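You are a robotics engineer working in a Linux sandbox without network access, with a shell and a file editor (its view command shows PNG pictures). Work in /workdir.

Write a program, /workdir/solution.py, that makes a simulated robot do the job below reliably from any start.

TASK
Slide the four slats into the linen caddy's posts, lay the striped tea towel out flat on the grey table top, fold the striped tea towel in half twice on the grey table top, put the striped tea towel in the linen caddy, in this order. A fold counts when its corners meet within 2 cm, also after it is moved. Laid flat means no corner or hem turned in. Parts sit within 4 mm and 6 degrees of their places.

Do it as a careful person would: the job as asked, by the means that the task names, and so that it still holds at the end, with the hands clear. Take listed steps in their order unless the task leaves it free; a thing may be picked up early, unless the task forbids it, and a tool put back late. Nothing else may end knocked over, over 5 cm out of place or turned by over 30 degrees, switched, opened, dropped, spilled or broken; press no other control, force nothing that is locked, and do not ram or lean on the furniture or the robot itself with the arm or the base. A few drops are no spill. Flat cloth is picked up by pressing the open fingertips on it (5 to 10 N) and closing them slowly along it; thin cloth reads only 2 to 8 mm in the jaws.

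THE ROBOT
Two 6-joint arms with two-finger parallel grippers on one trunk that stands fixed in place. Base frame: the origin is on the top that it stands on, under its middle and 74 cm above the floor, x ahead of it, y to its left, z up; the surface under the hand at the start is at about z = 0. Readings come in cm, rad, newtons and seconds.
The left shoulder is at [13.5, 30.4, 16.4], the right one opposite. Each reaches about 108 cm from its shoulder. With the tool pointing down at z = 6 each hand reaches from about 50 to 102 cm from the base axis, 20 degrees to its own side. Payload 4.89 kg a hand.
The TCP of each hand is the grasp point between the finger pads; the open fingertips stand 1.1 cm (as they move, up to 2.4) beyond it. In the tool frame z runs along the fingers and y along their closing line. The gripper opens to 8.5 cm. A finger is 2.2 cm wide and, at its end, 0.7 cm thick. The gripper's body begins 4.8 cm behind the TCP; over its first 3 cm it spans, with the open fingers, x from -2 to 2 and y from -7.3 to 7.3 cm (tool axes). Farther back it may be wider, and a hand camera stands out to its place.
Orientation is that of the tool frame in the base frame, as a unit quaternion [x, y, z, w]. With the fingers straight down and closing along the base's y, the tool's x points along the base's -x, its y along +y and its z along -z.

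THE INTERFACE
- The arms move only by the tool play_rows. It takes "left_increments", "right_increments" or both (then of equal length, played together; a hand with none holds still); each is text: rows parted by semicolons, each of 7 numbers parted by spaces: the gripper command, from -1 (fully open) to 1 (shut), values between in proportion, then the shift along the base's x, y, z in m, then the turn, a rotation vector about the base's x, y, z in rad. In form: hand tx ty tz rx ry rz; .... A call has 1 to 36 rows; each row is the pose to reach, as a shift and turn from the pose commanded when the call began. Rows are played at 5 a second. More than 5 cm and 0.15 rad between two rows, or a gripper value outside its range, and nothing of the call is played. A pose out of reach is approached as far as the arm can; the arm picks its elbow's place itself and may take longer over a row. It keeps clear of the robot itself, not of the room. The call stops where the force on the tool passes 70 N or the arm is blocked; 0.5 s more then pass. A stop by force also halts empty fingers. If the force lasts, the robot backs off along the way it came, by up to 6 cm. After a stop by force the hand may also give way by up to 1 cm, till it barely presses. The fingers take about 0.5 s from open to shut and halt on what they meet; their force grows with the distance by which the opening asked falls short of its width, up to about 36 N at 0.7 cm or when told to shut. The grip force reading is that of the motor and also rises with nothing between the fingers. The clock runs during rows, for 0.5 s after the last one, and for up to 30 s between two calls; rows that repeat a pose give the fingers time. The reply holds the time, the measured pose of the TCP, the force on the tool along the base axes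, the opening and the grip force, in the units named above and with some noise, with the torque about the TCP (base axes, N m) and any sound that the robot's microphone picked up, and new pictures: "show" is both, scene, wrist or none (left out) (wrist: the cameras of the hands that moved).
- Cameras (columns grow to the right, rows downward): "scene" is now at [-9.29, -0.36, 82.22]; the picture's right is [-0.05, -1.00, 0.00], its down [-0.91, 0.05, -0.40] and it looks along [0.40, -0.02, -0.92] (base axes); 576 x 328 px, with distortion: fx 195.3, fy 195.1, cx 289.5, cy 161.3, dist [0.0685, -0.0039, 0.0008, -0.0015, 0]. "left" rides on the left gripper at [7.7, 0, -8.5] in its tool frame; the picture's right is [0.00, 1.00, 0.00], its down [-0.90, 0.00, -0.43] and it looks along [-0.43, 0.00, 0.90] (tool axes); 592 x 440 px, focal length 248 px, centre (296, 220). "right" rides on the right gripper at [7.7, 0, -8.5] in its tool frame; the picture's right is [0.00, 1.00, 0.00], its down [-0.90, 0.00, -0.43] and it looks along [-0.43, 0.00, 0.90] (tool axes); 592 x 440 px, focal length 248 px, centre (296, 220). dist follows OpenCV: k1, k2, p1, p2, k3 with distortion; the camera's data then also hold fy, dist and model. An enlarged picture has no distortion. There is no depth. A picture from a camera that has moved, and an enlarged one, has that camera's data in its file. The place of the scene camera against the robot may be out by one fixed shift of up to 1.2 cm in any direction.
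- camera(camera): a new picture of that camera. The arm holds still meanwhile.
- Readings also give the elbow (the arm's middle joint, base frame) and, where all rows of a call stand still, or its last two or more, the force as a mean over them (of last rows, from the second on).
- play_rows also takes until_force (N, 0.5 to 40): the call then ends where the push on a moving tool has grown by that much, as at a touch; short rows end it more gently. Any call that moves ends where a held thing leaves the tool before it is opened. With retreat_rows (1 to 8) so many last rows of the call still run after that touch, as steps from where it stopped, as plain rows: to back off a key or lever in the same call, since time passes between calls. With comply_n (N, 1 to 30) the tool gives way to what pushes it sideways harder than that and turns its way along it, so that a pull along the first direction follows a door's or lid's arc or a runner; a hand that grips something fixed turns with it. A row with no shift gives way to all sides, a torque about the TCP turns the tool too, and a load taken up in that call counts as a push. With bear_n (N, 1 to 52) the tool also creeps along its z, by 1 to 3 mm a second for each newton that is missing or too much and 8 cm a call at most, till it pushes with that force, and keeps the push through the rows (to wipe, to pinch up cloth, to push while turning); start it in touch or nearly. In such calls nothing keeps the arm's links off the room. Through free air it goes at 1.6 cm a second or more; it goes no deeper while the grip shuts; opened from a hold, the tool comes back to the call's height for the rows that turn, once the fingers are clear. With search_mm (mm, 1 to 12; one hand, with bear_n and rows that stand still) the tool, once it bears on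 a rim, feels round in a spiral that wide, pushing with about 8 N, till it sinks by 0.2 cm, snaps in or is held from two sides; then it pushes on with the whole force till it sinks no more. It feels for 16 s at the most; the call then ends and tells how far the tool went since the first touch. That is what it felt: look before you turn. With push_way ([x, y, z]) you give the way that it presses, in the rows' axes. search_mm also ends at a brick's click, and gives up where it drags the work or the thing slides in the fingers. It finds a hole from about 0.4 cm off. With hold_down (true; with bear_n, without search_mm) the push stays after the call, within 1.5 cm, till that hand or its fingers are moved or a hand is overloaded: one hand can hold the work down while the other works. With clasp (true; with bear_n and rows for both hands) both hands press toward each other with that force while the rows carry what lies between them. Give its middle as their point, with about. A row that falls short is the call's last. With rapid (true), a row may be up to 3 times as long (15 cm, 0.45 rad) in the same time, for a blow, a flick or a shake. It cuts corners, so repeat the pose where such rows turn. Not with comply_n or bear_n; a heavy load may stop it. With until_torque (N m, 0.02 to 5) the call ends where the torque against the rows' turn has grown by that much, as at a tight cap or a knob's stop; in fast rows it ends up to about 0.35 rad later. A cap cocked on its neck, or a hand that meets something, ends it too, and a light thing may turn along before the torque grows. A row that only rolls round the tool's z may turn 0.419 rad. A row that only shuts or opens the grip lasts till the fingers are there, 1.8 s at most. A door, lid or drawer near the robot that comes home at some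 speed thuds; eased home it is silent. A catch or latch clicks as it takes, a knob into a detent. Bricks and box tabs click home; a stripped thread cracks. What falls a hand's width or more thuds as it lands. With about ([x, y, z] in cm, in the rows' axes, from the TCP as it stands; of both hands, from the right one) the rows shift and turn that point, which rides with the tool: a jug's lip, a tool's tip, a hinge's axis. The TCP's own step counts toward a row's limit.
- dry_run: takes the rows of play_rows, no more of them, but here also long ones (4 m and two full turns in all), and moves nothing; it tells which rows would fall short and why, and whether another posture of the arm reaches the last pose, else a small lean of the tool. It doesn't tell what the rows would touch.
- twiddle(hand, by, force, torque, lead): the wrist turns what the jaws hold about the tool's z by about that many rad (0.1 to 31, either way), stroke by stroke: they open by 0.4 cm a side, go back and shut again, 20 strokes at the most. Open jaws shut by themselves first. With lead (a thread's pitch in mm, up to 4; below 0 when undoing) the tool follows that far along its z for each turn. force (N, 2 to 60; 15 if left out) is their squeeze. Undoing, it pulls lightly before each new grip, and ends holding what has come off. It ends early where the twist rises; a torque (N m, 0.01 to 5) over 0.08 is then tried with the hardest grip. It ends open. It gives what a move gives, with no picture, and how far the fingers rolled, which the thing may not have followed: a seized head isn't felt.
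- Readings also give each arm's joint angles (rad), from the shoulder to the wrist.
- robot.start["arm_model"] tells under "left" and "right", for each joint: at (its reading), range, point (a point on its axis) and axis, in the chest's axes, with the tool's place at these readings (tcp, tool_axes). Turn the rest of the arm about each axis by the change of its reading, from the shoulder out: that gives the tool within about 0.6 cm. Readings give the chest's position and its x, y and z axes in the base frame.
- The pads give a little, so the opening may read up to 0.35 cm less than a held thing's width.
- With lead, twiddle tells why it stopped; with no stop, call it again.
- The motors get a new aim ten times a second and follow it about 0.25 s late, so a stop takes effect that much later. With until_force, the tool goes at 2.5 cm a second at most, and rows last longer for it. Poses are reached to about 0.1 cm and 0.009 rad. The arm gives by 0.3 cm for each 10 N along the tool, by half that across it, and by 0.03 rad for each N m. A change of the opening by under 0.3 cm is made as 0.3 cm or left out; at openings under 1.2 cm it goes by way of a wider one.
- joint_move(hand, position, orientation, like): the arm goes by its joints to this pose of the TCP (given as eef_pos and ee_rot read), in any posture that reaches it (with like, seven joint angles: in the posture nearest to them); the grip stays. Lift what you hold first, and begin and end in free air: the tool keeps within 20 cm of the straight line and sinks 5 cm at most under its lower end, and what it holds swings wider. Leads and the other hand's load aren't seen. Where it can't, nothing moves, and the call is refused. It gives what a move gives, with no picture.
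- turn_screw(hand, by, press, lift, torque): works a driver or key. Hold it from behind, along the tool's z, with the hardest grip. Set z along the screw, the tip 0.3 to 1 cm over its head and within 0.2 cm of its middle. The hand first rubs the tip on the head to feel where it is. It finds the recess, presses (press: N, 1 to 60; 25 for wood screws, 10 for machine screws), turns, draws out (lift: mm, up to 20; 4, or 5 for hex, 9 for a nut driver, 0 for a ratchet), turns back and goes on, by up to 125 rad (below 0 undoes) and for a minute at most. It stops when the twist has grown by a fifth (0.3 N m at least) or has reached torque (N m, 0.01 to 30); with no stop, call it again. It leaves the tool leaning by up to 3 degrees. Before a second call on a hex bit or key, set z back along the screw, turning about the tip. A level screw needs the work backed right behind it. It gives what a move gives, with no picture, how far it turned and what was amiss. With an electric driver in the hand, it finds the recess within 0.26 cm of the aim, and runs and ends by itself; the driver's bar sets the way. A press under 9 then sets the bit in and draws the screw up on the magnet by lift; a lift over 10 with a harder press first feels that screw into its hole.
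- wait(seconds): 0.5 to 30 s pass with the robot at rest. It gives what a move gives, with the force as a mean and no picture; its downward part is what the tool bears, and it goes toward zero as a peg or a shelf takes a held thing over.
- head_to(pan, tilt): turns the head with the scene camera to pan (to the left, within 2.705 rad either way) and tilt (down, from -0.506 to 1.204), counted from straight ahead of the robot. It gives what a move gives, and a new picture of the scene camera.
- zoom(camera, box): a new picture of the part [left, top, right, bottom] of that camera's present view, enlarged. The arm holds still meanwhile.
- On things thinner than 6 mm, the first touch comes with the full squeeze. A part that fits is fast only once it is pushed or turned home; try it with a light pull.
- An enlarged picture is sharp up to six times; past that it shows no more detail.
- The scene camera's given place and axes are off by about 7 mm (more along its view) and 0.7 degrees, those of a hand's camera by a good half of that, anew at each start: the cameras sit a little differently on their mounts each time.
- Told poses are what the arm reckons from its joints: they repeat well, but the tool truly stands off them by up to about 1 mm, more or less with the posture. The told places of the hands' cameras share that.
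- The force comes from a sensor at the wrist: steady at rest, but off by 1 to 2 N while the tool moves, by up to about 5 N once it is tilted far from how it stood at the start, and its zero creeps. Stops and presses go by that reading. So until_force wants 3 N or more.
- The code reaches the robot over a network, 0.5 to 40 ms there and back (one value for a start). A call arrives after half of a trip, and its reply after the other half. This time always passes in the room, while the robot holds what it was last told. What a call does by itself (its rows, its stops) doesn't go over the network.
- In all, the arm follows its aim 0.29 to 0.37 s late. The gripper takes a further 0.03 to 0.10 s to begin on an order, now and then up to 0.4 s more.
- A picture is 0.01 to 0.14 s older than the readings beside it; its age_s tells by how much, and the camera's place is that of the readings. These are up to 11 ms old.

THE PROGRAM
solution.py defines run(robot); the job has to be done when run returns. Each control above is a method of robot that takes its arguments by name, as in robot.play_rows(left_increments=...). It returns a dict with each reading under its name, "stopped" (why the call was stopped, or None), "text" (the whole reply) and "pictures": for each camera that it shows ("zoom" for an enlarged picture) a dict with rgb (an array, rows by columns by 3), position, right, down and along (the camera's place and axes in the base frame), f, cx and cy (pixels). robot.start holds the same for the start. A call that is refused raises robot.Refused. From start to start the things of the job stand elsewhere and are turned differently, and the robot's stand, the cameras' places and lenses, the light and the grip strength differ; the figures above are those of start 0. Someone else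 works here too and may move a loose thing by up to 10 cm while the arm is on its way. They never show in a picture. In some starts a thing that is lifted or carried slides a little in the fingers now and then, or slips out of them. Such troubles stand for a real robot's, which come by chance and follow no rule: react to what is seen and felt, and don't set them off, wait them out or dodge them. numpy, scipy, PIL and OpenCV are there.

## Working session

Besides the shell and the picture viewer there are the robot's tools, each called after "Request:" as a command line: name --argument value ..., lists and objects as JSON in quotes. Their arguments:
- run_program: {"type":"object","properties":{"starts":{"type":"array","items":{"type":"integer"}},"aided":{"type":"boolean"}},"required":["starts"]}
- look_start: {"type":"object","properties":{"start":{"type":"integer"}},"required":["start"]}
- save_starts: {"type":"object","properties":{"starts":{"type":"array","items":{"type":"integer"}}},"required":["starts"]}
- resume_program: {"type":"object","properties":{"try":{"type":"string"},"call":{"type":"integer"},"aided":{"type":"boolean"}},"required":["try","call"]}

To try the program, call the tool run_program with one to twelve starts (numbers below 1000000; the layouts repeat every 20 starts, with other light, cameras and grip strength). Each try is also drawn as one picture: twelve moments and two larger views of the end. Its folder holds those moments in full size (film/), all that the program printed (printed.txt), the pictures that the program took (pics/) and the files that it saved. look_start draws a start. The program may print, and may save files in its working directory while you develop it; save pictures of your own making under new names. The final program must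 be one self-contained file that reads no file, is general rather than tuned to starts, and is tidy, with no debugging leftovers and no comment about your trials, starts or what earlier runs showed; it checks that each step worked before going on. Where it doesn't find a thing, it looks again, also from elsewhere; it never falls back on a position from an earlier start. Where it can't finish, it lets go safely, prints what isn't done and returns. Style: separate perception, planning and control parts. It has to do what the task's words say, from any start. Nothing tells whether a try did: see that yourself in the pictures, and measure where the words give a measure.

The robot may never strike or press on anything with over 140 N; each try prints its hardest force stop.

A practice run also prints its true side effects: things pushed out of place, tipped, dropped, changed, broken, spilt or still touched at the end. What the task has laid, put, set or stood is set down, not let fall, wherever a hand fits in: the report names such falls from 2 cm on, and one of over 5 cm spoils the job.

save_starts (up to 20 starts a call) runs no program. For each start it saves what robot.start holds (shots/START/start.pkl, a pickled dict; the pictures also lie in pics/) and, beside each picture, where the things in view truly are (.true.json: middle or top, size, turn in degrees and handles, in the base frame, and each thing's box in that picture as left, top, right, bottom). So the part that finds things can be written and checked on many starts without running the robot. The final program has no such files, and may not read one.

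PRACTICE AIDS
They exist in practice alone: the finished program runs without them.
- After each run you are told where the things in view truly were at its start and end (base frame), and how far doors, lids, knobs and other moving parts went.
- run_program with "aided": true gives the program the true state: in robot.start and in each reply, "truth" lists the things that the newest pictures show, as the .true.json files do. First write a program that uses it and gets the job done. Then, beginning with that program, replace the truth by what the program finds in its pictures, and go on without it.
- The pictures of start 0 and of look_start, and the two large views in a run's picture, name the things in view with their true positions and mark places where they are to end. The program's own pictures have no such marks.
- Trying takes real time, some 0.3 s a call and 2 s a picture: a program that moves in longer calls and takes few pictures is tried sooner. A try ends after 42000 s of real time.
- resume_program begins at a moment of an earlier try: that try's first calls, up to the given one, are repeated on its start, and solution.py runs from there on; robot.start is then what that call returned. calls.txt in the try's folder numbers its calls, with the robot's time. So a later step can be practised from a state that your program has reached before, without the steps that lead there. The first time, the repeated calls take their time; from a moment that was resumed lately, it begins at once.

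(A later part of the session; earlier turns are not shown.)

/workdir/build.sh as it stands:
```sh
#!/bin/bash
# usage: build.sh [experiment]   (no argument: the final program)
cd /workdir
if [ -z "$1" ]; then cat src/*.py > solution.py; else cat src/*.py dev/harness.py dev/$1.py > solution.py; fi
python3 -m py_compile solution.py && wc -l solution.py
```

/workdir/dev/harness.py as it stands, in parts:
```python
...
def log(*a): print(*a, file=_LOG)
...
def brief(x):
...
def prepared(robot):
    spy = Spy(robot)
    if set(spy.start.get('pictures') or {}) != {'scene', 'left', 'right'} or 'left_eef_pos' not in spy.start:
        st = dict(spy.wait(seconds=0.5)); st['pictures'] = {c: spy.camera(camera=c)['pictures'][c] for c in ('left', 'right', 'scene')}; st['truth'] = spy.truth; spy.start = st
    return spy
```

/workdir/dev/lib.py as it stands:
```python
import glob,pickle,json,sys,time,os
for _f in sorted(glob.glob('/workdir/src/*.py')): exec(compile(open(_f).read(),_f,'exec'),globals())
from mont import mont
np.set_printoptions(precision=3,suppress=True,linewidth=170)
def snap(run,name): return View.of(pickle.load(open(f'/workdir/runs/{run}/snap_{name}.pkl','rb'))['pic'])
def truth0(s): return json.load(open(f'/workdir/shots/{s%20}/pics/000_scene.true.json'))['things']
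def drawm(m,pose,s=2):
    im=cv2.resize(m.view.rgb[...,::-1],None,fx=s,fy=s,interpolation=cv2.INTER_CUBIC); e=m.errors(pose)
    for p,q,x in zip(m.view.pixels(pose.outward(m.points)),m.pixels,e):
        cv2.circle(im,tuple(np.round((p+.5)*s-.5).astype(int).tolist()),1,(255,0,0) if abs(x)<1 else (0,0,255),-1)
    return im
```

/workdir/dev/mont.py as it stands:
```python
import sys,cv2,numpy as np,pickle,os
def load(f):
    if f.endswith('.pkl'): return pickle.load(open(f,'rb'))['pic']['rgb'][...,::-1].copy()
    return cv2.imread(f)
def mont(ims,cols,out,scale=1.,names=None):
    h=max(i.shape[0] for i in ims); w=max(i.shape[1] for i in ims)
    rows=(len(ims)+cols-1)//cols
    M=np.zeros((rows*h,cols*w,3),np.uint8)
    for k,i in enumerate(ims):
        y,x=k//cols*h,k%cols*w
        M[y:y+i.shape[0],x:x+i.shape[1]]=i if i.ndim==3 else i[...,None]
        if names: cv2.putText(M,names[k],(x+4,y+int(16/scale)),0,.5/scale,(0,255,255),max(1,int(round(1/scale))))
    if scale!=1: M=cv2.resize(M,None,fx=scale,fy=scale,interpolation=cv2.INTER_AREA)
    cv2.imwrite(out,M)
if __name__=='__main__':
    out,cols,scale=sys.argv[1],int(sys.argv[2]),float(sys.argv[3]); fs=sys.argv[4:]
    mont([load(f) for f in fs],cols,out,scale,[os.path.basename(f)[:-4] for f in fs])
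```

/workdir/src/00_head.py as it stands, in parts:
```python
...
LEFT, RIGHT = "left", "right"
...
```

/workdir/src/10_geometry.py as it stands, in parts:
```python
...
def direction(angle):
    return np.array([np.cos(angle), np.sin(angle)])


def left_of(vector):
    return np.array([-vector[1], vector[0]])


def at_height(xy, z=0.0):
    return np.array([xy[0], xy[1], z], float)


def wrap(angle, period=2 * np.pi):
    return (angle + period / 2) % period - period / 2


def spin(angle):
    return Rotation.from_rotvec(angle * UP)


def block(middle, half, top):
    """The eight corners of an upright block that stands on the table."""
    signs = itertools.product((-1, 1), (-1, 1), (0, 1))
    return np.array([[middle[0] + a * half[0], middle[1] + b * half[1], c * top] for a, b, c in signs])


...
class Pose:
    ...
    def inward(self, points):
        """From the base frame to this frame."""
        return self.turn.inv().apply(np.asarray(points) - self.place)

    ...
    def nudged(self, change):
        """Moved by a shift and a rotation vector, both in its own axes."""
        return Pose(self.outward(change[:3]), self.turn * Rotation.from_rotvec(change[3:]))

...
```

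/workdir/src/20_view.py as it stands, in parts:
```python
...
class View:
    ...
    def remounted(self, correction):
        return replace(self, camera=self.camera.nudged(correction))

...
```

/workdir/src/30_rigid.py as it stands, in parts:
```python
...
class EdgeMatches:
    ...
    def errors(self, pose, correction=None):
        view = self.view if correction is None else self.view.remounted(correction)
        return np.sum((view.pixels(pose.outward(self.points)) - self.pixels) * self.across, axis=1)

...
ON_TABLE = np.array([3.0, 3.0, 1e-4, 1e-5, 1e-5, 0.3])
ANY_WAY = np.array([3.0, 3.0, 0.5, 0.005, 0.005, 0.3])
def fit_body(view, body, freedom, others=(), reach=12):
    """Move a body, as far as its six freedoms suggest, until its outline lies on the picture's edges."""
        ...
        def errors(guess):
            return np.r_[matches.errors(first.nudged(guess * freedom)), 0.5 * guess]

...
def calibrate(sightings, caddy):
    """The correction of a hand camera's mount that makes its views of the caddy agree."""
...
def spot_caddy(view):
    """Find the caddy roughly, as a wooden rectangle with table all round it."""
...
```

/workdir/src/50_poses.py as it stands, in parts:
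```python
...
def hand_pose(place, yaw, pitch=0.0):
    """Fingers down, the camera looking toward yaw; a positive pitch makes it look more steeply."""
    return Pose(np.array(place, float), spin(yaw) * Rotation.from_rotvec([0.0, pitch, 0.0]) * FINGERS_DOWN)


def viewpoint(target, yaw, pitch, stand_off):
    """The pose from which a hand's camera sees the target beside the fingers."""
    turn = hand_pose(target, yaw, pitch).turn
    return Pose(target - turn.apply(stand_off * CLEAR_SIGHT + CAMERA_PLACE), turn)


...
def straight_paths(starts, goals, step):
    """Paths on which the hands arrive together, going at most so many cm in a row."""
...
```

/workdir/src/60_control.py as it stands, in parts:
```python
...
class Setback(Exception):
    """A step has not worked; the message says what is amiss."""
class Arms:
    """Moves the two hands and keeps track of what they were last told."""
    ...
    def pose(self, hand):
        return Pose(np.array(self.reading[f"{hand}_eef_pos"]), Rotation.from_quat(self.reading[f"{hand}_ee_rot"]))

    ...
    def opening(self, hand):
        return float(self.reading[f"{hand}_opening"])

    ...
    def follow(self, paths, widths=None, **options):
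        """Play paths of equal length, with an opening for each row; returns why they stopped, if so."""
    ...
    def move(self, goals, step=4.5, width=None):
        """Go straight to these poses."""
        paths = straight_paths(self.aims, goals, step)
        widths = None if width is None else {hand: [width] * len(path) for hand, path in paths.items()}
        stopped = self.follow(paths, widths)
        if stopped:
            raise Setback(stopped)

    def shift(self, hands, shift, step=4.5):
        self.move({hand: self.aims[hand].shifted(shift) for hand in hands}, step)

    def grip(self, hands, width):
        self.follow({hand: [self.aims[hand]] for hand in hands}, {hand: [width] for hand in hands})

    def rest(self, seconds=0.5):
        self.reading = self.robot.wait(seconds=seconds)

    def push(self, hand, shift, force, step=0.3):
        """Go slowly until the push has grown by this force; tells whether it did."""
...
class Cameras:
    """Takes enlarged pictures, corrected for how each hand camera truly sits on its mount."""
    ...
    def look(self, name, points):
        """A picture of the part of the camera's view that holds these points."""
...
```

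```bash
cd /workdir/runs; cut -c1-170 010_start4/log.txt | sed 's/| r .*//' ; for s in 0 2 3 5 7 9 13; do echo == $s; grep -E "CAL|CADDY" 010_start$s/log.txt; done
```

```text
#1 t=3.0 move | l [57.97, 29.96, 36.0] y-0.1 F[-0.2, 0.9, -0.8] T[-0.14, -0.02, 0.0] op2.24 
#2 t=4.2 move | l [58.63, 33.82, 32.0] y-0.1 F[0.0, -0.2, 0.3] T[0.02, -0.02, 0.01] op2.24 
goal [58.63 33.8  31.99]
#3 PIC left look
[51.68 33.8  41.07] [2024.71 2023.46  370.37]
#4 t=5.3 rest | l [58.62, 33.82, 32.0] y-0.1 F[-0.5, -0.3, 0.1] T[0.05, -0.08, 0.01] op2.24 
#5 PIC left look
[51.67 33.79 41.06] [2024.78 2023.21  372.03]
#6 t=6.3 rest | l [58.62, 33.82, 32.0] y-0.1 F[-0.3, -0.1, 0.0] T[0.0, -0.05, 0.01] op2.24 
#7 PIC left look
[51.67 33.79 41.06] [2024.84 2023.26  371.95]
#8 t=9.8 move | l [58.59, -0.19, 31.95] y-0.1 F[-0.5, 0.4, 0.1] T[-0.06, -0.08, 0.01] op2.24 
goal [58.63 -0.2  31.99]
#9 PIC left look
[51.66 -0.23 41.  ] [2025.91 2023.83  372.24]
#10 t=10.9 rest | l [58.6, -0.16, 31.97] y-0.1 F[-0.7, -0.2, -0.3] T[0.02, -0.09, 0.0] op2.24 
#11 PIC left look
[51.66 -0.19 41.01] [2024.96 2023.49  371.3 ]
#12 t=11.9 rest | l [58.6, -0.16, 31.97] y-0.1 F[-0.5, 0.1, -0.1] T[-0.02, -0.07, 0.01] op2.24 
#13 PIC left look
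[51.66 -0.19 41.01] [2024.97 2023.52  371.35]
#14 t=16.2 move | l [69.06, 12.09, 27.98] y-90.1 F[0.1, 0.4, 0.3] T[-0.06, 0.01, 0.0] op2.24 
goal [69.1  12.02 27.99]
#15 PIC left look
[69.14 18.99 37.04] [2781.35   -0.5    -2.22]
#16 t=17.2 rest | l [69.04, 12.07, 28.0] y-89.9 F[0.1, 0.2, 0.5] T[-0.05, 0.01, 0.0] op2.24 
#17 PIC left look
[69.11 18.97 37.05] [2781.53    1.15   -1.65]
#18 t=18.3 rest | l [69.04, 12.08, 28.0] y-89.9 F[0.0, 0.2, 0.4] T[-0.05, -0.02, -0.01] op2.24 
#19 PIC left look
[69.11 18.97 37.05] [2781.53    1.22   -1.64]
#20 t=21.4 move | l [39.07, 12.01, 28.02] y-89.9 F[0.6, -0.1, 0.5] T[0.01, 0.08, 0.0] op2.24 
goal [39.1  12.02 27.99]
#21 t=22.5 rest | l [39.11, 12.02, 28.01] y-89.9 F[0.6, 0.1, 0.4] T[-0.01, 0.08, 0.0] op2.24 
#22 PIC left look
[39.16 18.96 37.07] [2781.35    1.     -1.16]
#23 t=26.5 move | l [52.29, 1.25, 32.0] y-169.8 F[0.0, 0.2, -0.5] T[-0.04, -0.01, -0.02] op2.24 
goal [52.25  1.24 31.99]
#24 t=27.5 rest | l [52.28, 1.26, 32.01] y-169.7 F[-0.7, 0.4, -0.9] T[-0.07, -0.11, -0.02] op2.24 
#25 PIC left look
[59.09  2.5  41.06] [ 2187.74 -1824.23  -330.27]
#26 t=30.8 move | l [47.03, 30.81, 31.99] y-169.7 F[-0.4, 0.6, -0.5] T[-0.09, -0.09, -0.02] op2.24 
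goal [47.04 30.79 31.99]
#27 t=31.9 rest | l [47.04, 30.81, 31.99] y-169.7 F[-0.2, 0.4, -0.3] T[-0.06, -0.04, -0.01] op2.24 
#28 PIC left look
[53.88 32.   41.06] [ 2188.07 -1824.44  -330.  ]
#29 t=35.9 move | l [54.11, 25.09, 27.05] y-90.0 F[-0.8, 1.5, -0.6] T[-0.24, -0.14, 0.06] op2.24 
goal [54.1  25.06 27.06]
#30 t=36.9 rest | l [54.08, 25.06, 27.1] y-90.0 F[-0.4, 1.4, -0.4] T[-0.21, -0.08, 0.04] op2.24 
#31 PIC left look
[54.15 35.57 31.49] [2262.15    0.81   -0.89]
#32 t=42.7 move | l [55.27, 18.73, 30.3] y60.0 F[-0.5, 0.5, -0.5] T[-0.09, -0.07, 0.0] op2.24 
goal [55.25 18.79 30.29]
#33 t=43.7 rest | l [55.26, 18.73, 30.3] y60.0 F[-0.4, 0.8, -0.2] T[-0.13, -0.06, 0.0] op2.24 
#34 PIC left look
[51.44 12.07 38.71] [ 764.88 2857.07  650.3 ]
CAL [0.1  0.29 0.53] [ 0.04 -0.1   0.21] BP([54.12 16.79  0.  ] y2.49)[0. 0.] 0.305589081320629
#35 t=47.2 move 
#36 t=50.0 move | l [59.0, 24.84, 31.93] y-0.0 F[-1.0, 0.0, -0.3] T[-0.03, -0.16, 0.0] op2.24 
#37 t=51.0 rest | l [59.01, 24.84, 31.93] y-0.0 F[-1.0, 0.3, 0.3] T[-0.06, -0.16, 0.01] op2.24 
#38 PIC left look
CADDY BP([54.13 16.77 -0.  ] y2.45)[-0.  0.] 0.9665738161559888
#39 PIC left look
#40 t=53.6 move | l [47.77, 34.2, 10.79] y6.9 F[0.6, 0.2, 0.0] T[-0.04, 0.08, 0.0] op2.24 
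#41 PIC left look
#42 t=55.0 move | l [47.79, 34.2, 5.8] y6.9 F[0.2, -0.1, -0.4] T[0.02, 0.01, 0.0] op2.24 
#43 t=56.0 grip | l [47.79, 34.2, 5.81] y6.9 F[0.0, 0.5, -0.7] T[-0.05, -0.13, 0.0] op0.59 
#44 t=58.0 shift/move | l [47.78, 34.18, 13.05] y6.9 F[-0.4, 0.6, -0.7] T[-0.07, -0.08, 0.0] op0.59 
goal P([54.6   5.81 13.  ] y-177.55)
#45 t=61.0 move | l [54.4, 6.39, 12.93] y2.8 F[-0.8, 0.7, -0.4] T[-0.12, -0.12, 0.0] op0.0 STOP stopped in row 13 (left hand): the held thing left the tool; the commanded
== 0
CAL [-0.21 -0.09  0.22] [ 0.39  0.05 -0.28] BP([49.2  16.66  0.  ] y7.18)[0. 0.] 0.2604665814849991
CADDY BP([49.21 16.62 -0.  ] y7.16)[-0.  0.] 0.96398891966759
CADDY BP([49.21 16.64 -0.  ] y7.18)[-0.  0.] 0.8864265927977839
CADDY BP([49.18 16.62 -0.  ] y7.18)[0. 0.] 0.8467966573816156
CADDY BP([49.2  16.63 -0.  ] y7.19)[0. 0.] 0.8044692737430168
== 2
CAL [ 0.12 -0.02 -0.34] [0.06 0.37 0.1 ] BP([46.81  7.57  0.  ] y0.44)[0. 0.] 0.27477435002218364
CADDY BP([46.82  7.53 -0.  ] y0.42)[-0.  0.] 0.9865951742627346
CADDY BP([46.82  7.56 -0.  ] y0.40)[0. 0.] 0.9061662198391421
== 3
CAL [-0.08 -0.35  0.5 ] [-0.01  0.01  0.18] BP([46.74  8.14  0.  ] y-1.11)[0. 0.] 0.3233923795207543
CADDY BP([46.75  8.13 -0.  ] y-1.14)[0. 0.] 0.9758713136729222
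CADDY BP([46.72  8.15 -0.  ] y-1.14)[0. 0.] 0.8766756032171582
CADDY BP([46.72  8.15 -0.  ] y-1.14)[0. 0.] 0.8284182305630027
CADDY BP([46.75  8.16 -0.  ] y-1.14)[0. 0.] 0.7828418230563002
== 5
CAL [ 0.31  0.09 -0.75] [ 0.58  0.08 -0.19] BP([45.63  7.53  0.  ] y0.00)[0. 0.] 0.3096843455377205
CADDY BP([45.63  7.53 -0.  ] y-0.02)[0. 0.] 0.9731903485254692
CADDY BP([45.62  7.53 -0.  ] y0.00)[0. 0.] 0.8981233243967829
CADDY BP([45.68  7.51 -0.  ] y0.03)[0. 0.] 0.8605898123324397
CADDY BP([45.71  7.49 -0.  ] y0.02)[0. 0.] 0.8257372654155496
== 7
CAL [ 0.39  0.27 -0.38] [-0.48  0.23  0.14] BP([40.44  7.44  0.  ] y-0.12)[0. 0.] 0.3232342981931327
CADDY BP([40.45  7.44 -0.  ] y-0.12)[0. 0.] 0.9625668449197861
CADDY BP([40.46  7.43 -0.  ] y-0.12)[0. 0.] 0.8613333333333333
CADDY BP([40.43  7.43 -0.  ] y-0.11)[0. 0.] 0.832
CADDY BP([39.91  7.42 -0.  ] y-0.21)[0. 0.] 0.6420454545454546
== 9
CAL [ 0.06  0.42 -0.09] [ 0.57 -0.41  0.05] BP([40.58  7.44  0.  ] y-0.06)[0. 0.] 0.2849977101051375
CADDY BP([40.59  7.44 -0.  ] y-0.09)[0. 0.] 0.9651474530831099
CADDY BP([40.59  7.42 -0.  ] y-0.08)[0. 0.] 0.8739946380697051
CADDY BP([40.58  7.43 -0.  ] y-0.07)[0. 0.] 0.8310991957104558
CADDY BP([40.59  7.44 -0.  ] y-0.07)[0. 0.] 0.7700534759358288
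== 13
CAL [-0.07  0.24 -0.68] [-0.33  0.5   0.12] BP([49.46  6.6   0.  ] y-0.72)[0. 0.] 0.3103269525565758
CADDY BP([49.48  6.59 -0.  ] y-0.75)[0. 0.] 0.9625668449197861
CADDY BP([49.45  6.6  -0.  ] y-0.73)[0. 0.] 0.8636363636363636
CADDY BP([49.46  6.61 -0.  ] y-0.71)[0. 0.] 0.839572192513369
```

```bash
cd /workdir/runs; for s in 2 13; do tail -n 5 010_start$s/log.txt | cut -c1-170; done; tail -n 22 010_start7/log.txt | sed 's/| r .*//' | cut -c1-170; for s in 0 3 5 9; do echo == $s; grep push 010_start$s/log.txt | cut -c1-105; done
```

```text
#62 t=80.3 move | l [46.5, 27.59, 5.83] y-5.8 F[0.7, 0.1, 0.9] T[-0.03, 0.08, 0.03] op2.2 
#63 t=81.4 grip | l [46.49, 27.58, 5.83] y-6.0 F[0.3, 0.0, 1.6] T[-0.07, 0.21, -0.03] op0.59 
#64 t=83.5 shift/move | l [46.51, 27.57, 12.97] y-5.8 F[0.7, 0.1, -0.9] T[-0.01, 0.07, 0.01] op0.59 
goal P([60.79  7.66 13.  ] y90.40)
#65 t=85.9 move | l [52.94, 18.61, 13.03] y-43.6 F[0.4, 0.4, 0.1] T[-0.07, 0.04, 0.02] op0.0 STOP stopped in row 9 (left hand): the held thing left the tool; the commande
#80 t=105.1 move | l [49.59, 30.3, 10.85] y-8.8 F[0.1, 0.2, -0.2] T[-0.03, 0.01, 0.0] op2.2 
#81 PIC left look
#82 t=106.6 move | l [49.58, 30.31, 5.79] y-8.8 F[-0.5, -0.1, 0.5] T[0.01, -0.06, 0.0] op2.2 
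#83 t=107.7 grip | l [49.58, 30.31, 5.78] y-8.8 F[-0.1, 0.3, 0.3] T[-0.05, -0.02, -0.01] op0.59 
#84 t=109.5 shift/move | l [49.56, 30.32, 12.85] y-8.8 F[0.2, 0.2, -0.8] T[-0.04, 0.04, -0.02] op0.0 STOP stopped in row 7 (left hand): the held thing left the tool; the 
#97 t=128.1 rest | l [45.35, 15.52, 31.88] y-0.1 F[-0.3, 1.0, -1.0] T[-0.13, -0.01, 0.01] op2.18 
#98 PIC left look
CADDY BP([39.91  7.42 -0.  ] y-0.21)[0. 0.] 0.6420454545454546
#99 PIC left look
#100 t=131.0 move | l [42.27, 33.26, 10.85] y2.1 F[0.1, 0.3, -0.4] T[-0.03, 0.02, 0.02] op2.18 
#101 PIC left look
#102 t=132.4 move | l [42.27, 33.24, 5.83] y2.1 F[0.6, 0.7, -0.1] T[-0.06, 0.08, -0.02] op2.18 
#103 t=133.5 grip | l [42.27, 33.23, 5.81] y1.9 F[0.7, 0.6, -0.1] T[-0.12, 0.1, -0.04] op0.59 
#104 t=135.5 shift/move | l [42.27, 33.21, 13.0] y1.9 F[0.4, 1.0, -1.1] T[-0.16, 0.06, -0.01] op0.59 
goal P([39.95 18.39 13.  ] y179.79)
#105 t=137.7 move | l [39.97, 18.45, 12.95] y-0.0 F[0.5, 1.2, -1.0] T[-0.16, 0.1, -0.01] op0.59 
#106 t=138.7 rest | l [39.96, 18.47, 12.95] y-0.0 F[0.4, 1.2, -0.8] T[-0.15, 0.07, -0.01] op0.59 
#107 PIC left 
#108 PIC left look
#109 PIC right look
#110 t=139.7 shift/move | l [39.86, 18.4, 11.87] y0.1 F[0.8, 0.4, 0.1] T[-0.04, 0.11, -0.01] op0.59 
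#111 t=141.9 push | l [39.89, 18.37, 10.42] y-0.0 F[1.6, -0.6, 2.1] T[0.01, 0.3, -0.03] op0.59 
#112 t=143.8 push | l [39.92, 18.39, 8.46] y-0.0 F[0.9, 0.6, 0.3] T[-0.1, -0.07, 0.01] op0.59 STOP stopped in row 7 (left hand): the force on the tool changed by as much 
#113 PIC right look
[([40.5, -3.4, 3.3], 0), ([54.5, 7.4, 3.3], 0), ([26.5, 7.5, 3.3], 0), ([39.8, 18.5, 6.1], 13)]
#114 t=144.9 grip | l [39.9, 18.39, 8.46] y0.0 F[0.3, 0.8, -0.4] T[-0.14, 0.04, 0.01] op2.18 
#115 t=146.1 shift/move | l [39.83, 18.4, 16.56] y0.0 F[-0.5, 0.8, -0.5] T[-0.09, -0.09, -0.02] op2.18 
== 0
#51 t=66.5 push | l [50.57, 5.73, 10.39] y7.2 F[-0.4, 0.0, -1.3] T[0.04, -0.07, -0.01] op0.61 
#52 t=69.8 push | l [50.59, 5.7, 5.83] y7.2 F[-0.4, -0.4, 0.2] T[0.09, -0.09, 0.01] op0.61 STOP stopped i
#71 t=91.5 push | l [63.04, 18.36, 10.36] y-82.8 F[0.1, 0.3, 0.2] T[-0.02, 0.01, -0.02] op0.61 
#72 t=94.8 push | l [63.05, 18.36, 5.76] y-82.8 F[-0.6, 0.0, 0.9] T[-0.07, -0.05, 0.0] op0.61 STOP stoppe
#91 t=118.1 push | l [35.29, 14.86, 10.43] y-82.7 F[-0.7, -0.1, -0.3] T[0.03, -0.12, 0.0] op0.61 
#92 t=121.4 push | l [35.34, 14.85, 5.8] y-82.7 F[0.4, 0.3, 1.2] T[-0.09, -0.02, 0.02] op0.61 STOP stoppe
#111 t=142.3 push | l [47.82, 27.51, 10.36] y7.1 F[-0.4, 0.7, -0.5] T[-0.07, -0.05, 0.0] op0.61 
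#112 t=145.6 push | l [47.84, 27.48, 5.8] y7.1 F[0.4, 0.0, 0.4] T[0.05, -0.03, 0.01] op0.61 STOP stopped 
== 3
#51 t=66.2 push | l [46.5, -2.83, 10.37] y-1.1 F[-0.6, -0.3, -0.2] T[0.08, -0.08, 0.0] op0.59 
#52 t=69.6 push | l [46.56, -2.82, 5.79] y-1.1 F[-0.2, 0.1, 0.7] T[0.0, -0.2, -0.02] op0.59 STOP stopped 
#71 t=91.5 push | l [60.69, 7.88, 10.32] y-91.0 F[-0.6, 0.1, 0.5] T[0.01, -0.12, -0.02] op0.59 
#72 t=94.8 push | l [60.73, 7.84, 5.76] y-91.0 F[-0.5, 0.1, 1.0] T[-0.07, -0.09, -0.04] op0.59 STOP stopp
#91 t=118.1 push | l [32.79, 8.4, 10.42] y-90.9 F[-0.6, -0.2, 0.5] T[0.05, -0.1, -0.02] op0.59 
#92 t=121.5 push | l [32.77, 8.4, 5.78] y-90.9 F[-0.3, -0.3, 0.9] T[0.04, -0.07, 0.0] op0.59 STOP stopped
#111 t=142.1 push | l [47.0, 19.12, 10.37] y-1.1 F[-0.6, -0.4, -0.3] T[0.04, -0.07, -0.01] op0.59 
#112 t=145.4 push | l [47.0, 19.14, 5.8] y-1.0 F[-0.1, -0.3, 1.0] T[0.03, -0.22, -0.05] op0.59 STOP stopp
== 5
#51 t=66.8 push | l [45.64, -3.41, 10.41] y-0.1 F[0.1, 0.6, -0.4] T[-0.07, 0.0, 0.0] op0.6 
#52 t=70.2 push | l [45.64, -3.41, 5.8] y-0.2 F[0.2, 0.1, -0.1] T[0.0, 0.03, 0.0] op0.6 STOP stopped in r
#71 t=91.9 push | l [59.57, 7.51, 10.96] y-89.8 F[-0.5, 0.3, -0.8] T[-0.01, -0.03, -0.04] op0.6 STOP stop
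#75 t=94.8 push | l [59.66, 7.49, 11.04] y-90.0 F[-0.7, 0.6, -0.3] T[-0.06, -0.07, -0.01] op0.6 STOP stop
#77 t=97.9 push | l [59.49, 7.48, 10.4] y-89.8 F[0.0, -0.1, -0.3] T[0.05, -0.01, -0.01] op0.6 
#78 t=101.4 push | l [59.53, 7.47, 5.78] y-89.8 F[-0.1, 0.6, 0.9] T[-0.04, -0.02, 0.01] op0.6 STOP stoppe
#97 t=124.7 push | l [31.7, 7.5, 10.4] y-89.8 F[-0.7, 0.5, 0.0] T[-0.05, -0.08, -0.01] op0.6 
#98 t=128.1 push | l [31.7, 7.47, 5.79] y-89.8 F[-0.6, 0.7, 0.8] T[-0.13, -0.07, 0.0] op0.6 STOP stopped 
#117 t=149.0 push | l [45.75, 18.51, 10.87] y-0.2 F[-0.7, 0.4, -0.6] T[-0.08, 0.0, 0.01] op0.6 STOP stopp
#121 t=152.0 push | l [45.78, 18.55, 10.88] y-0.2 F[-0.6, -0.5, -0.4] T[0.03, -0.1, 0.02] op0.6 STOP stop
#123 t=155.1 push | l [45.72, 18.43, 10.44] y-0.2 F[0.0, 0.4, -0.5] T[0.05, 0.01, 0.06] op0.6 
#124 t=158.5 push | l [45.73, 18.42, 5.8] y-0.2 F[-1.2, 0.7, 1.5] T[-0.03, -0.1, 0.05] op0.6 STOP stopped
== 9
#51 t=65.6 push | l [40.54, -3.53, 10.42] y0.0 F[0.2, -0.1, 0.2] T[0.01, 0.02, 0.02] op0.59 
#52 t=69.0 push | l [40.56, -3.59, 5.81] y-0.1 F[0.9, 0.0, 0.7] T[0.01, 0.18, 0.01] op0.59 STOP stopped i
#71 t=90.6 push | l [54.49, 7.39, 10.39] y-90.1 F[-0.3, 0.4, -0.1] T[-0.07, -0.04, 0.02] op0.59 
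#72 t=94.0 push | l [54.53, 7.38, 5.83] y-90.1 F[0.3, 0.2, 0.9] T[-0.05, 0.0, 0.02] op0.59 STOP stopped i
#91 t=116.8 push | l [26.57, 7.45, 10.37] y-89.8 F[-0.3, 0.0, 0.0] T[-0.03, -0.05, 0.0] op0.59 
#92 t=120.2 push | l [26.59, 7.4, 5.78] y-89.8 F[0.0, 0.5, 0.5] T[-0.11, 0.02, 0.01] op0.59 STOP stopped 
#111 t=140.8 push | l [40.57, 18.43, 10.45] y0.0 F[0.1, 0.0, -0.1] T[-0.02, 0.0, 0.02] op0.59 
#112 t=144.1 push | l [40.59, 18.42, 5.86] y0.0 F[0.0, 0.3, 2.6] T[-0.03, 0.19, 0.01] op0.59 STOP stopped
```

```bash
cd /workdir/dev; cat > t5.py <<'E'
from lib import *
names=['007','013','019','022','025','028','031','034']
subs=[(0,1,2,3,4,5,6,7),(0,1,4,5),(0,1,2,3),(0,1,2,3,6),(0,1,4,5,6),(0,1,6),(0,1,3,7),(0,1,6,7)]
out={k:[] for k in subs}
for s in (0,2,3,4,5,7,9,13):
    ms=[]
    for n in names:
        v=snap(f'010_start{s}',n); c=spot_caddy(v); b,m=fit_body(v,c,ANY_WAY); ms.append(m)
    R={}
    for k in subs:
        cor,cd,err=calibrate([ms[i] for i in k],c)
        b,m=fit_body(snap(f'010_start{s}','038').remounted(cor),cd,ON_TABLE)
        R[k]=np.r_[b.pose.place[:2],np.degrees(b.pose.yaw),cor[:3],np.degrees(cor[3:])]; out[k].append(R[k]-R[subs[0]])
        if k==subs[0]: print(s,[ (np.median(abs(x.errors(cd.pose,cor))).round(2).item(),np.median(x.errors(cd.pose,cor)).round(2).item()) for x in ms]); print('   ',np.array([np.r_[(q:=fit_body(x.view.remounted(cor),cd,ON_TABLE)[0].pose).place[:2]-cd.pose.place[:2],np.degrees(q.yaw-cd.pose.yaw)] for x in ms]).T.round(2).tolist())
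for k in subs: print(k,np.sqrt(np.mean(np.square(out[k]),0)))
E
python3 t5.py; cd ..; python3 dev/mont.py v/b.png 3 0.8 runs/010_start3/snap_{047,048,049,087,088,089}.pkl
```

```text
0 [(0.31, 0.17), (0.2, 0.07), (0.44, 0.12), (0.28, 0.05), (0.23, 0.08), (0.25, 0.08), (0.34, 0.23), (0.18, 0.08)]
    [[0.0, -0.0, -0.02, 0.02, -0.0, -0.01, -0.02, -0.0], [-0.01, 0.0, -0.01, -0.01, 0.01, -0.01, 0.02, -0.0], [0.01, -0.01, 0.0, -0.01, -0.05, 0.05, 0.07, -0.01]]
2 [(0.27, 0.14), (0.24, 0.02), (0.37, 0.11), (0.3, 0.04), (0.21, -0.0), (0.24, 0.08), (0.35, 0.21), (0.29, 0.12)]
    [[-0.0, -0.02, -0.01, 0.02, -0.01, -0.02, 0.02, 0.02], [0.01, 0.01, -0.01, -0.02, 0.01, 0.01, 0.02, -0.02], [-0.0, -0.0, 0.01, 0.01, -0.04, 0.01, 0.05, -0.01]]
3 [(0.23, 0.05), (0.33, 0.23), (0.57, 0.45), (0.34, 0.14), (0.28, 0.09), (0.32, 0.04), (0.35, 0.23), (0.22, 0.16)]
    [[0.01, 0.01, -0.02, 0.0, -0.03, 0.01, 0.02, -0.02], [-0.01, -0.01, -0.0, -0.02, -0.0, -0.02, 0.03, 0.01], [-0.01, -0.0, -0.05, -0.01, -0.03, -0.0, -0.01, 0.0]]
4 [(0.39, 0.1), (0.22, 0.1), (0.42, 0.04), (0.32, 0.09), (0.34, 0.18), (0.3, 0.1), (0.43, 0.32), (0.23, 0.05)]
    [[-0.01, -0.01, -0.02, 0.01, -0.02, 0.01, 0.04, -0.01], [-0.02, -0.0, -0.02, -0.02, 0.01, 0.0, 0.03, 0.02], [-0.01, -0.01, -0.01, 0.01, -0.09, -0.0, 0.02, -0.01]]
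5 [(0.22, 0.03), (0.45, 0.25), (0.36, 0.21), (0.31, 0.02), (0.22, 0.16), (0.52, -0.02), (0.32, 0.26), (0.24, 0.15)]
    [[0.0, 0.02, 0.0, 0.02, -0.01, -0.03, -0.02, 0.01], [-0.01, 0.02, -0.0, 0.01, -0.0, -0.04, 0.03, -0.02], [0.01, 0.01, 0.01, 0.01, -0.02, 0.01, 0.01, 0.01]]
7 [(0.27, 0.04), (0.29, -0.0), (0.41, 0.04), (0.35, 0.08), (0.29, 0.1), (0.29, -0.06), (0.46, 0.3), (0.22, 0.02)]
    [[0.01, 0.0, -0.01, -0.01, -0.01, 0.01, 0.04, -0.01], [-0.01, 0.02, 0.0, -0.02, 0.01, -0.0, 0.03, -0.01], [0.0, 0.0, -0.03, 0.0, -0.03, -0.02, 0.04, -0.01]]
9 [(0.21, 0.12), (0.33, 0.15), (0.38, 0.17), (0.31, 0.15), (0.2, 0.05), (0.22, -0.01), (0.4, 0.25), (0.19, 0.08)]
    [[0.0, -0.0, 0.0, -0.01, -0.0, 0.01, 0.01, 0.0], [0.01, 0.0, -0.02, -0.03, 0.0, 0.01, 0.05, -0.0], [-0.02, -0.01, -0.01, 0.01, -0.01, -0.01, 0.03, 0.01]]
13 [(0.37, -0.11), (0.5, 0.13), (0.32, 0.13), (0.29, 0.04), (0.36, 0.03), (0.32, -0.11), (0.2, 0.12), (0.21, 0.1)]
    [[-0.0, 0.01, -0.0, 0.01, -0.02, 0.02, -0.02, -0.01], [-0.03, 0.04, 0.0, -0.01, 0.03, -0.03, 0.01, 0.0], [0.0, 0.02, -0.04, 0.03, -0.02, 0.0, 0.01, 0.01]]
(0, 1, 2, 3, 4, 5, 6, 7) [0. 0. 0. 0. 0. 0. 0. 0. 0.]
(0, 1, 4, 5) [0.007 0.006 0.017 0.026 0.037 0.023 0.052 0.03  0.018]
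(0, 1, 2, 3) [0.009 0.01  0.009 0.013 0.027 0.02  0.047 0.014 0.009]
(0, 1, 2, 3, 6) [0.008 0.011 0.01  0.015 0.021 0.009 0.035 0.013 0.01 ]
(0, 1, 4, 5, 6) [0.005 0.004 0.01  0.022 0.018 0.01  0.022 0.028 0.015]
(0, 1, 6) [0.026 0.016 0.009 0.028 0.024 0.017 0.033 0.047 0.017]
(0, 1, 3, 7) [0.011 0.011 0.01  0.027 0.015 0.017 0.03  0.031 0.016]
(0, 1, 6, 7) [0.019 0.01  0.009 0.031 0.016 0.013 0.021 0.043 0.017]
```

View /workdir/v/b.png

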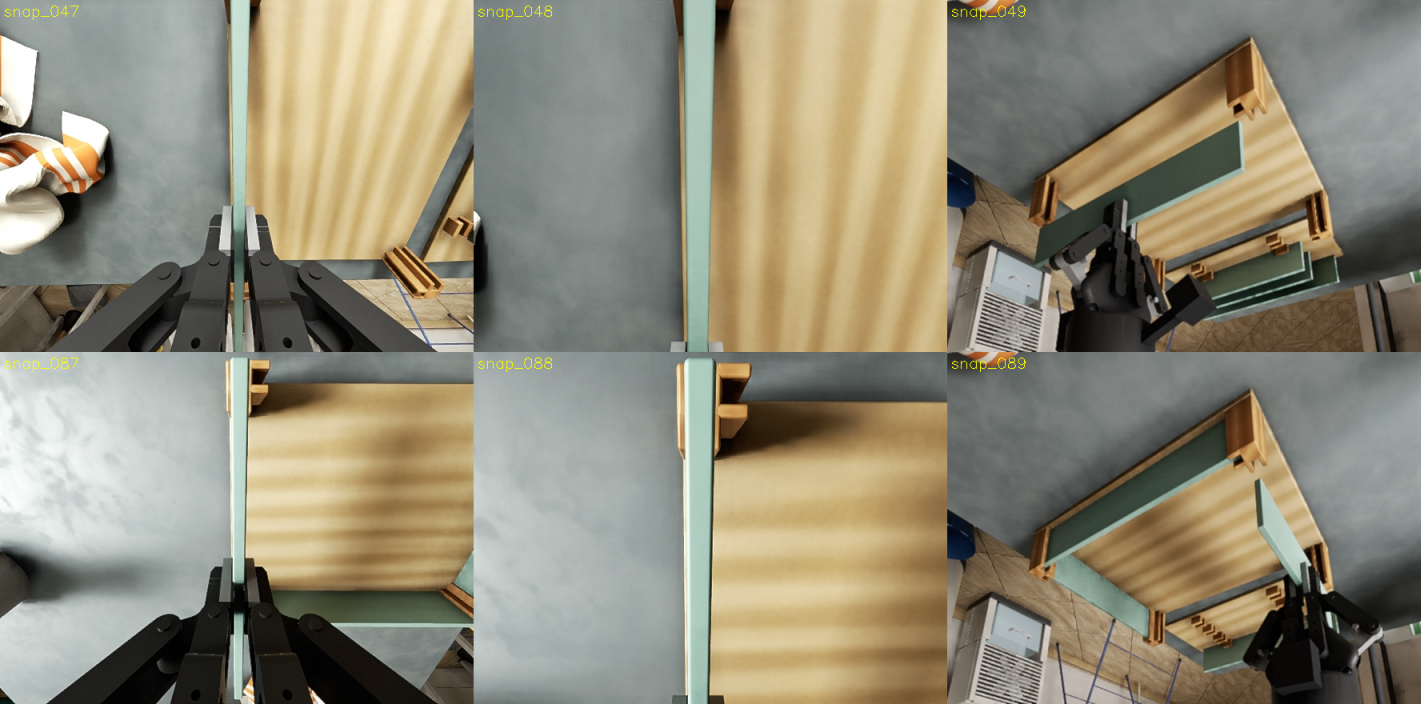

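```bash
cd /workdir; cat > dev/x2.py <<'E'
def run(robot):
    robot = prepared(robot); arms = Arms(robot); cams = Cameras(robot, arms)
    start = int(os.getcwd().split('start')[-1]) if 'start' in os.getcwd() else int(abs(robot.start['left_eef_pos'][0]) * 100); rng = np.random.default_rng(start); log('seed', start, os.getcwd())
    T = robot.start['truth']; slats = [t for t in T if 'green slat' in t['name']]
    arms.move({LEFT: hand_pose([58, 30, 36], 0), RIGHT: hand_pose([50, -35, 36], 0)}, width=2.2)
    c = np.array([t for t in T if t['name'] == 'linen caddy'][0]['centre'])
    B = block(c, (16.5, 13.5), 6.4); ms = []
    for yaw, pitch, side, d in ((0, 5, 17, 38), (0, 5, -17, 38), (-90, 5, 15, 34), (-90, 5, -15, 34)):
        y = np.radians(yaw)
        arms.move({LEFT: viewpoint(c + at_height(side * left_of(direction(y))), y, np.radians(pitch), d)}); arms.rest()
        v = cams.look(LEFT, B); cd = spot_caddy(v); b, m = fit_body(v, cd, ANY_WAY); ms.append(m)
    cor, caddy, err = calibrate(ms, cd); cams.corrections[LEFT] = cor
    log('CAL', cor[:3], np.degrees(cor[3:]), brief(caddy), err); pickle.dump((cor, caddy.pose.place, caddy.pose.yaw), open('cal.pkl', 'wb'))
    slots = {0: Pose(np.array([0, -10.97, 5.8]), spin(0)), 3: Pose(np.array([0, 10.97, 5.8]), spin(0)), 1: Pose(np.array([13.97, 0, 5.8]), spin(-np.pi / 2)), 2: Pose(np.array([-13.97, 0, 5.8]), spin(-np.pi / 2))}
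    arms.move({RIGHT: viewpoint(c + [0, 0, 3], np.radians(55), np.radians(-45), 50)})
    slats.sort(key=lambda t: t['centre'][1])
    def views(p):
        arms.shift([LEFT], [0, 0, 10]); p = at_height(p, 2)
        for yaw, side, d in ((0, 0, 40), (0, 20, 36), (0, -20, 36), (-90, 20, 36), (-90, -20, 36)):
            y = np.radians(yaw)
            arms.move({LEFT: viewpoint(p + at_height(side * left_of(direction(y))), y, .1, d), RIGHT: hand_pose([45, -40, 36], 0)}, width=2.2); arms.rest()
            cams.look(LEFT, block(p, (20, 20), 6)); log('DROPVIEW')
        log([(t['centre'], t['yaw'], t['tilt']) for t in robot.truth if 'green slat' in t['name']])
        arms.move({LEFT: hand_pose([58, 30, 36], 0)}); cams.look('scene', block([47, 18], (30, 38), 6))
    for k, t in enumerate(slats):
        yaw = wrap(np.radians(t['yaw']), np.pi); p = at_height(t['centre'], 4.7)
        arms.move({LEFT: viewpoint(p, 0, .1, 38)}, width=2.2); arms.rest(); cams.look(LEFT, block(p, (17, 20), 6)); log('RACKVIEW')
        arms.move({LEFT: hand_pose(p + [0, 0, 5], yaw)})
        arms.move({LEFT: hand_pose(p, yaw)}, step=2); arms.grip([LEFT], 0)
        slot = caddy.pose * slots[k]; goal = hand_pose(slot.place + [0, 0, 5.5], slot.yaw)
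        try:
            arms.shift([LEFT], [0, 0, 6.6], 2)
            if k == (1, 2, 3, 3)[start % 4]:
                path = straight_paths(arms.aims, {LEFT: goal}, 3)[LEFT]; n = int(len(path) * rng.uniform(.15, .85))
                arms.follow({LEFT: path[:n + 2]}, {LEFT: [0] * n + [3] * 2}); raise Setback('on purpose')
            arms.move({LEFT: goal}, step=3); arms.rest()
            cams.look(RIGHT, block(c, (16.5, 13.5), 13.5)); log('HELD', [(arms.pose(LEFT).inward(t['centre']).round(2), t['tilt']) for t in robot.truth if 'green slat' in t['name'] and t['centre'][2] > 5])
            arms.aims[LEFT] = arms.pose(LEFT)
            for dy in (0, .1, -.1, .2, -.2):
                arms.move({LEFT: goal.nudged([0, dy, .5, 0, 0, 0])}); hit = arms.push(LEFT, [0, 0, -1.5], 4, .2)
                if arms.opening(LEFT) < .3: raise Setback('lost in push')
                if not hit: break
            else: return
            arms.push(LEFT, [0, 0, -5.2], 10, .4)
        except Setback as e:
            log('DROP', k, e); print('DROP', k, str(e)[:50]); return views(arms.pose(LEFT).place)
        arms.grip([LEFT], 2.2); arms.shift([LEFT], [0, 0, 8])
E
./build.sh x2
```

```text
676 solution.py
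```

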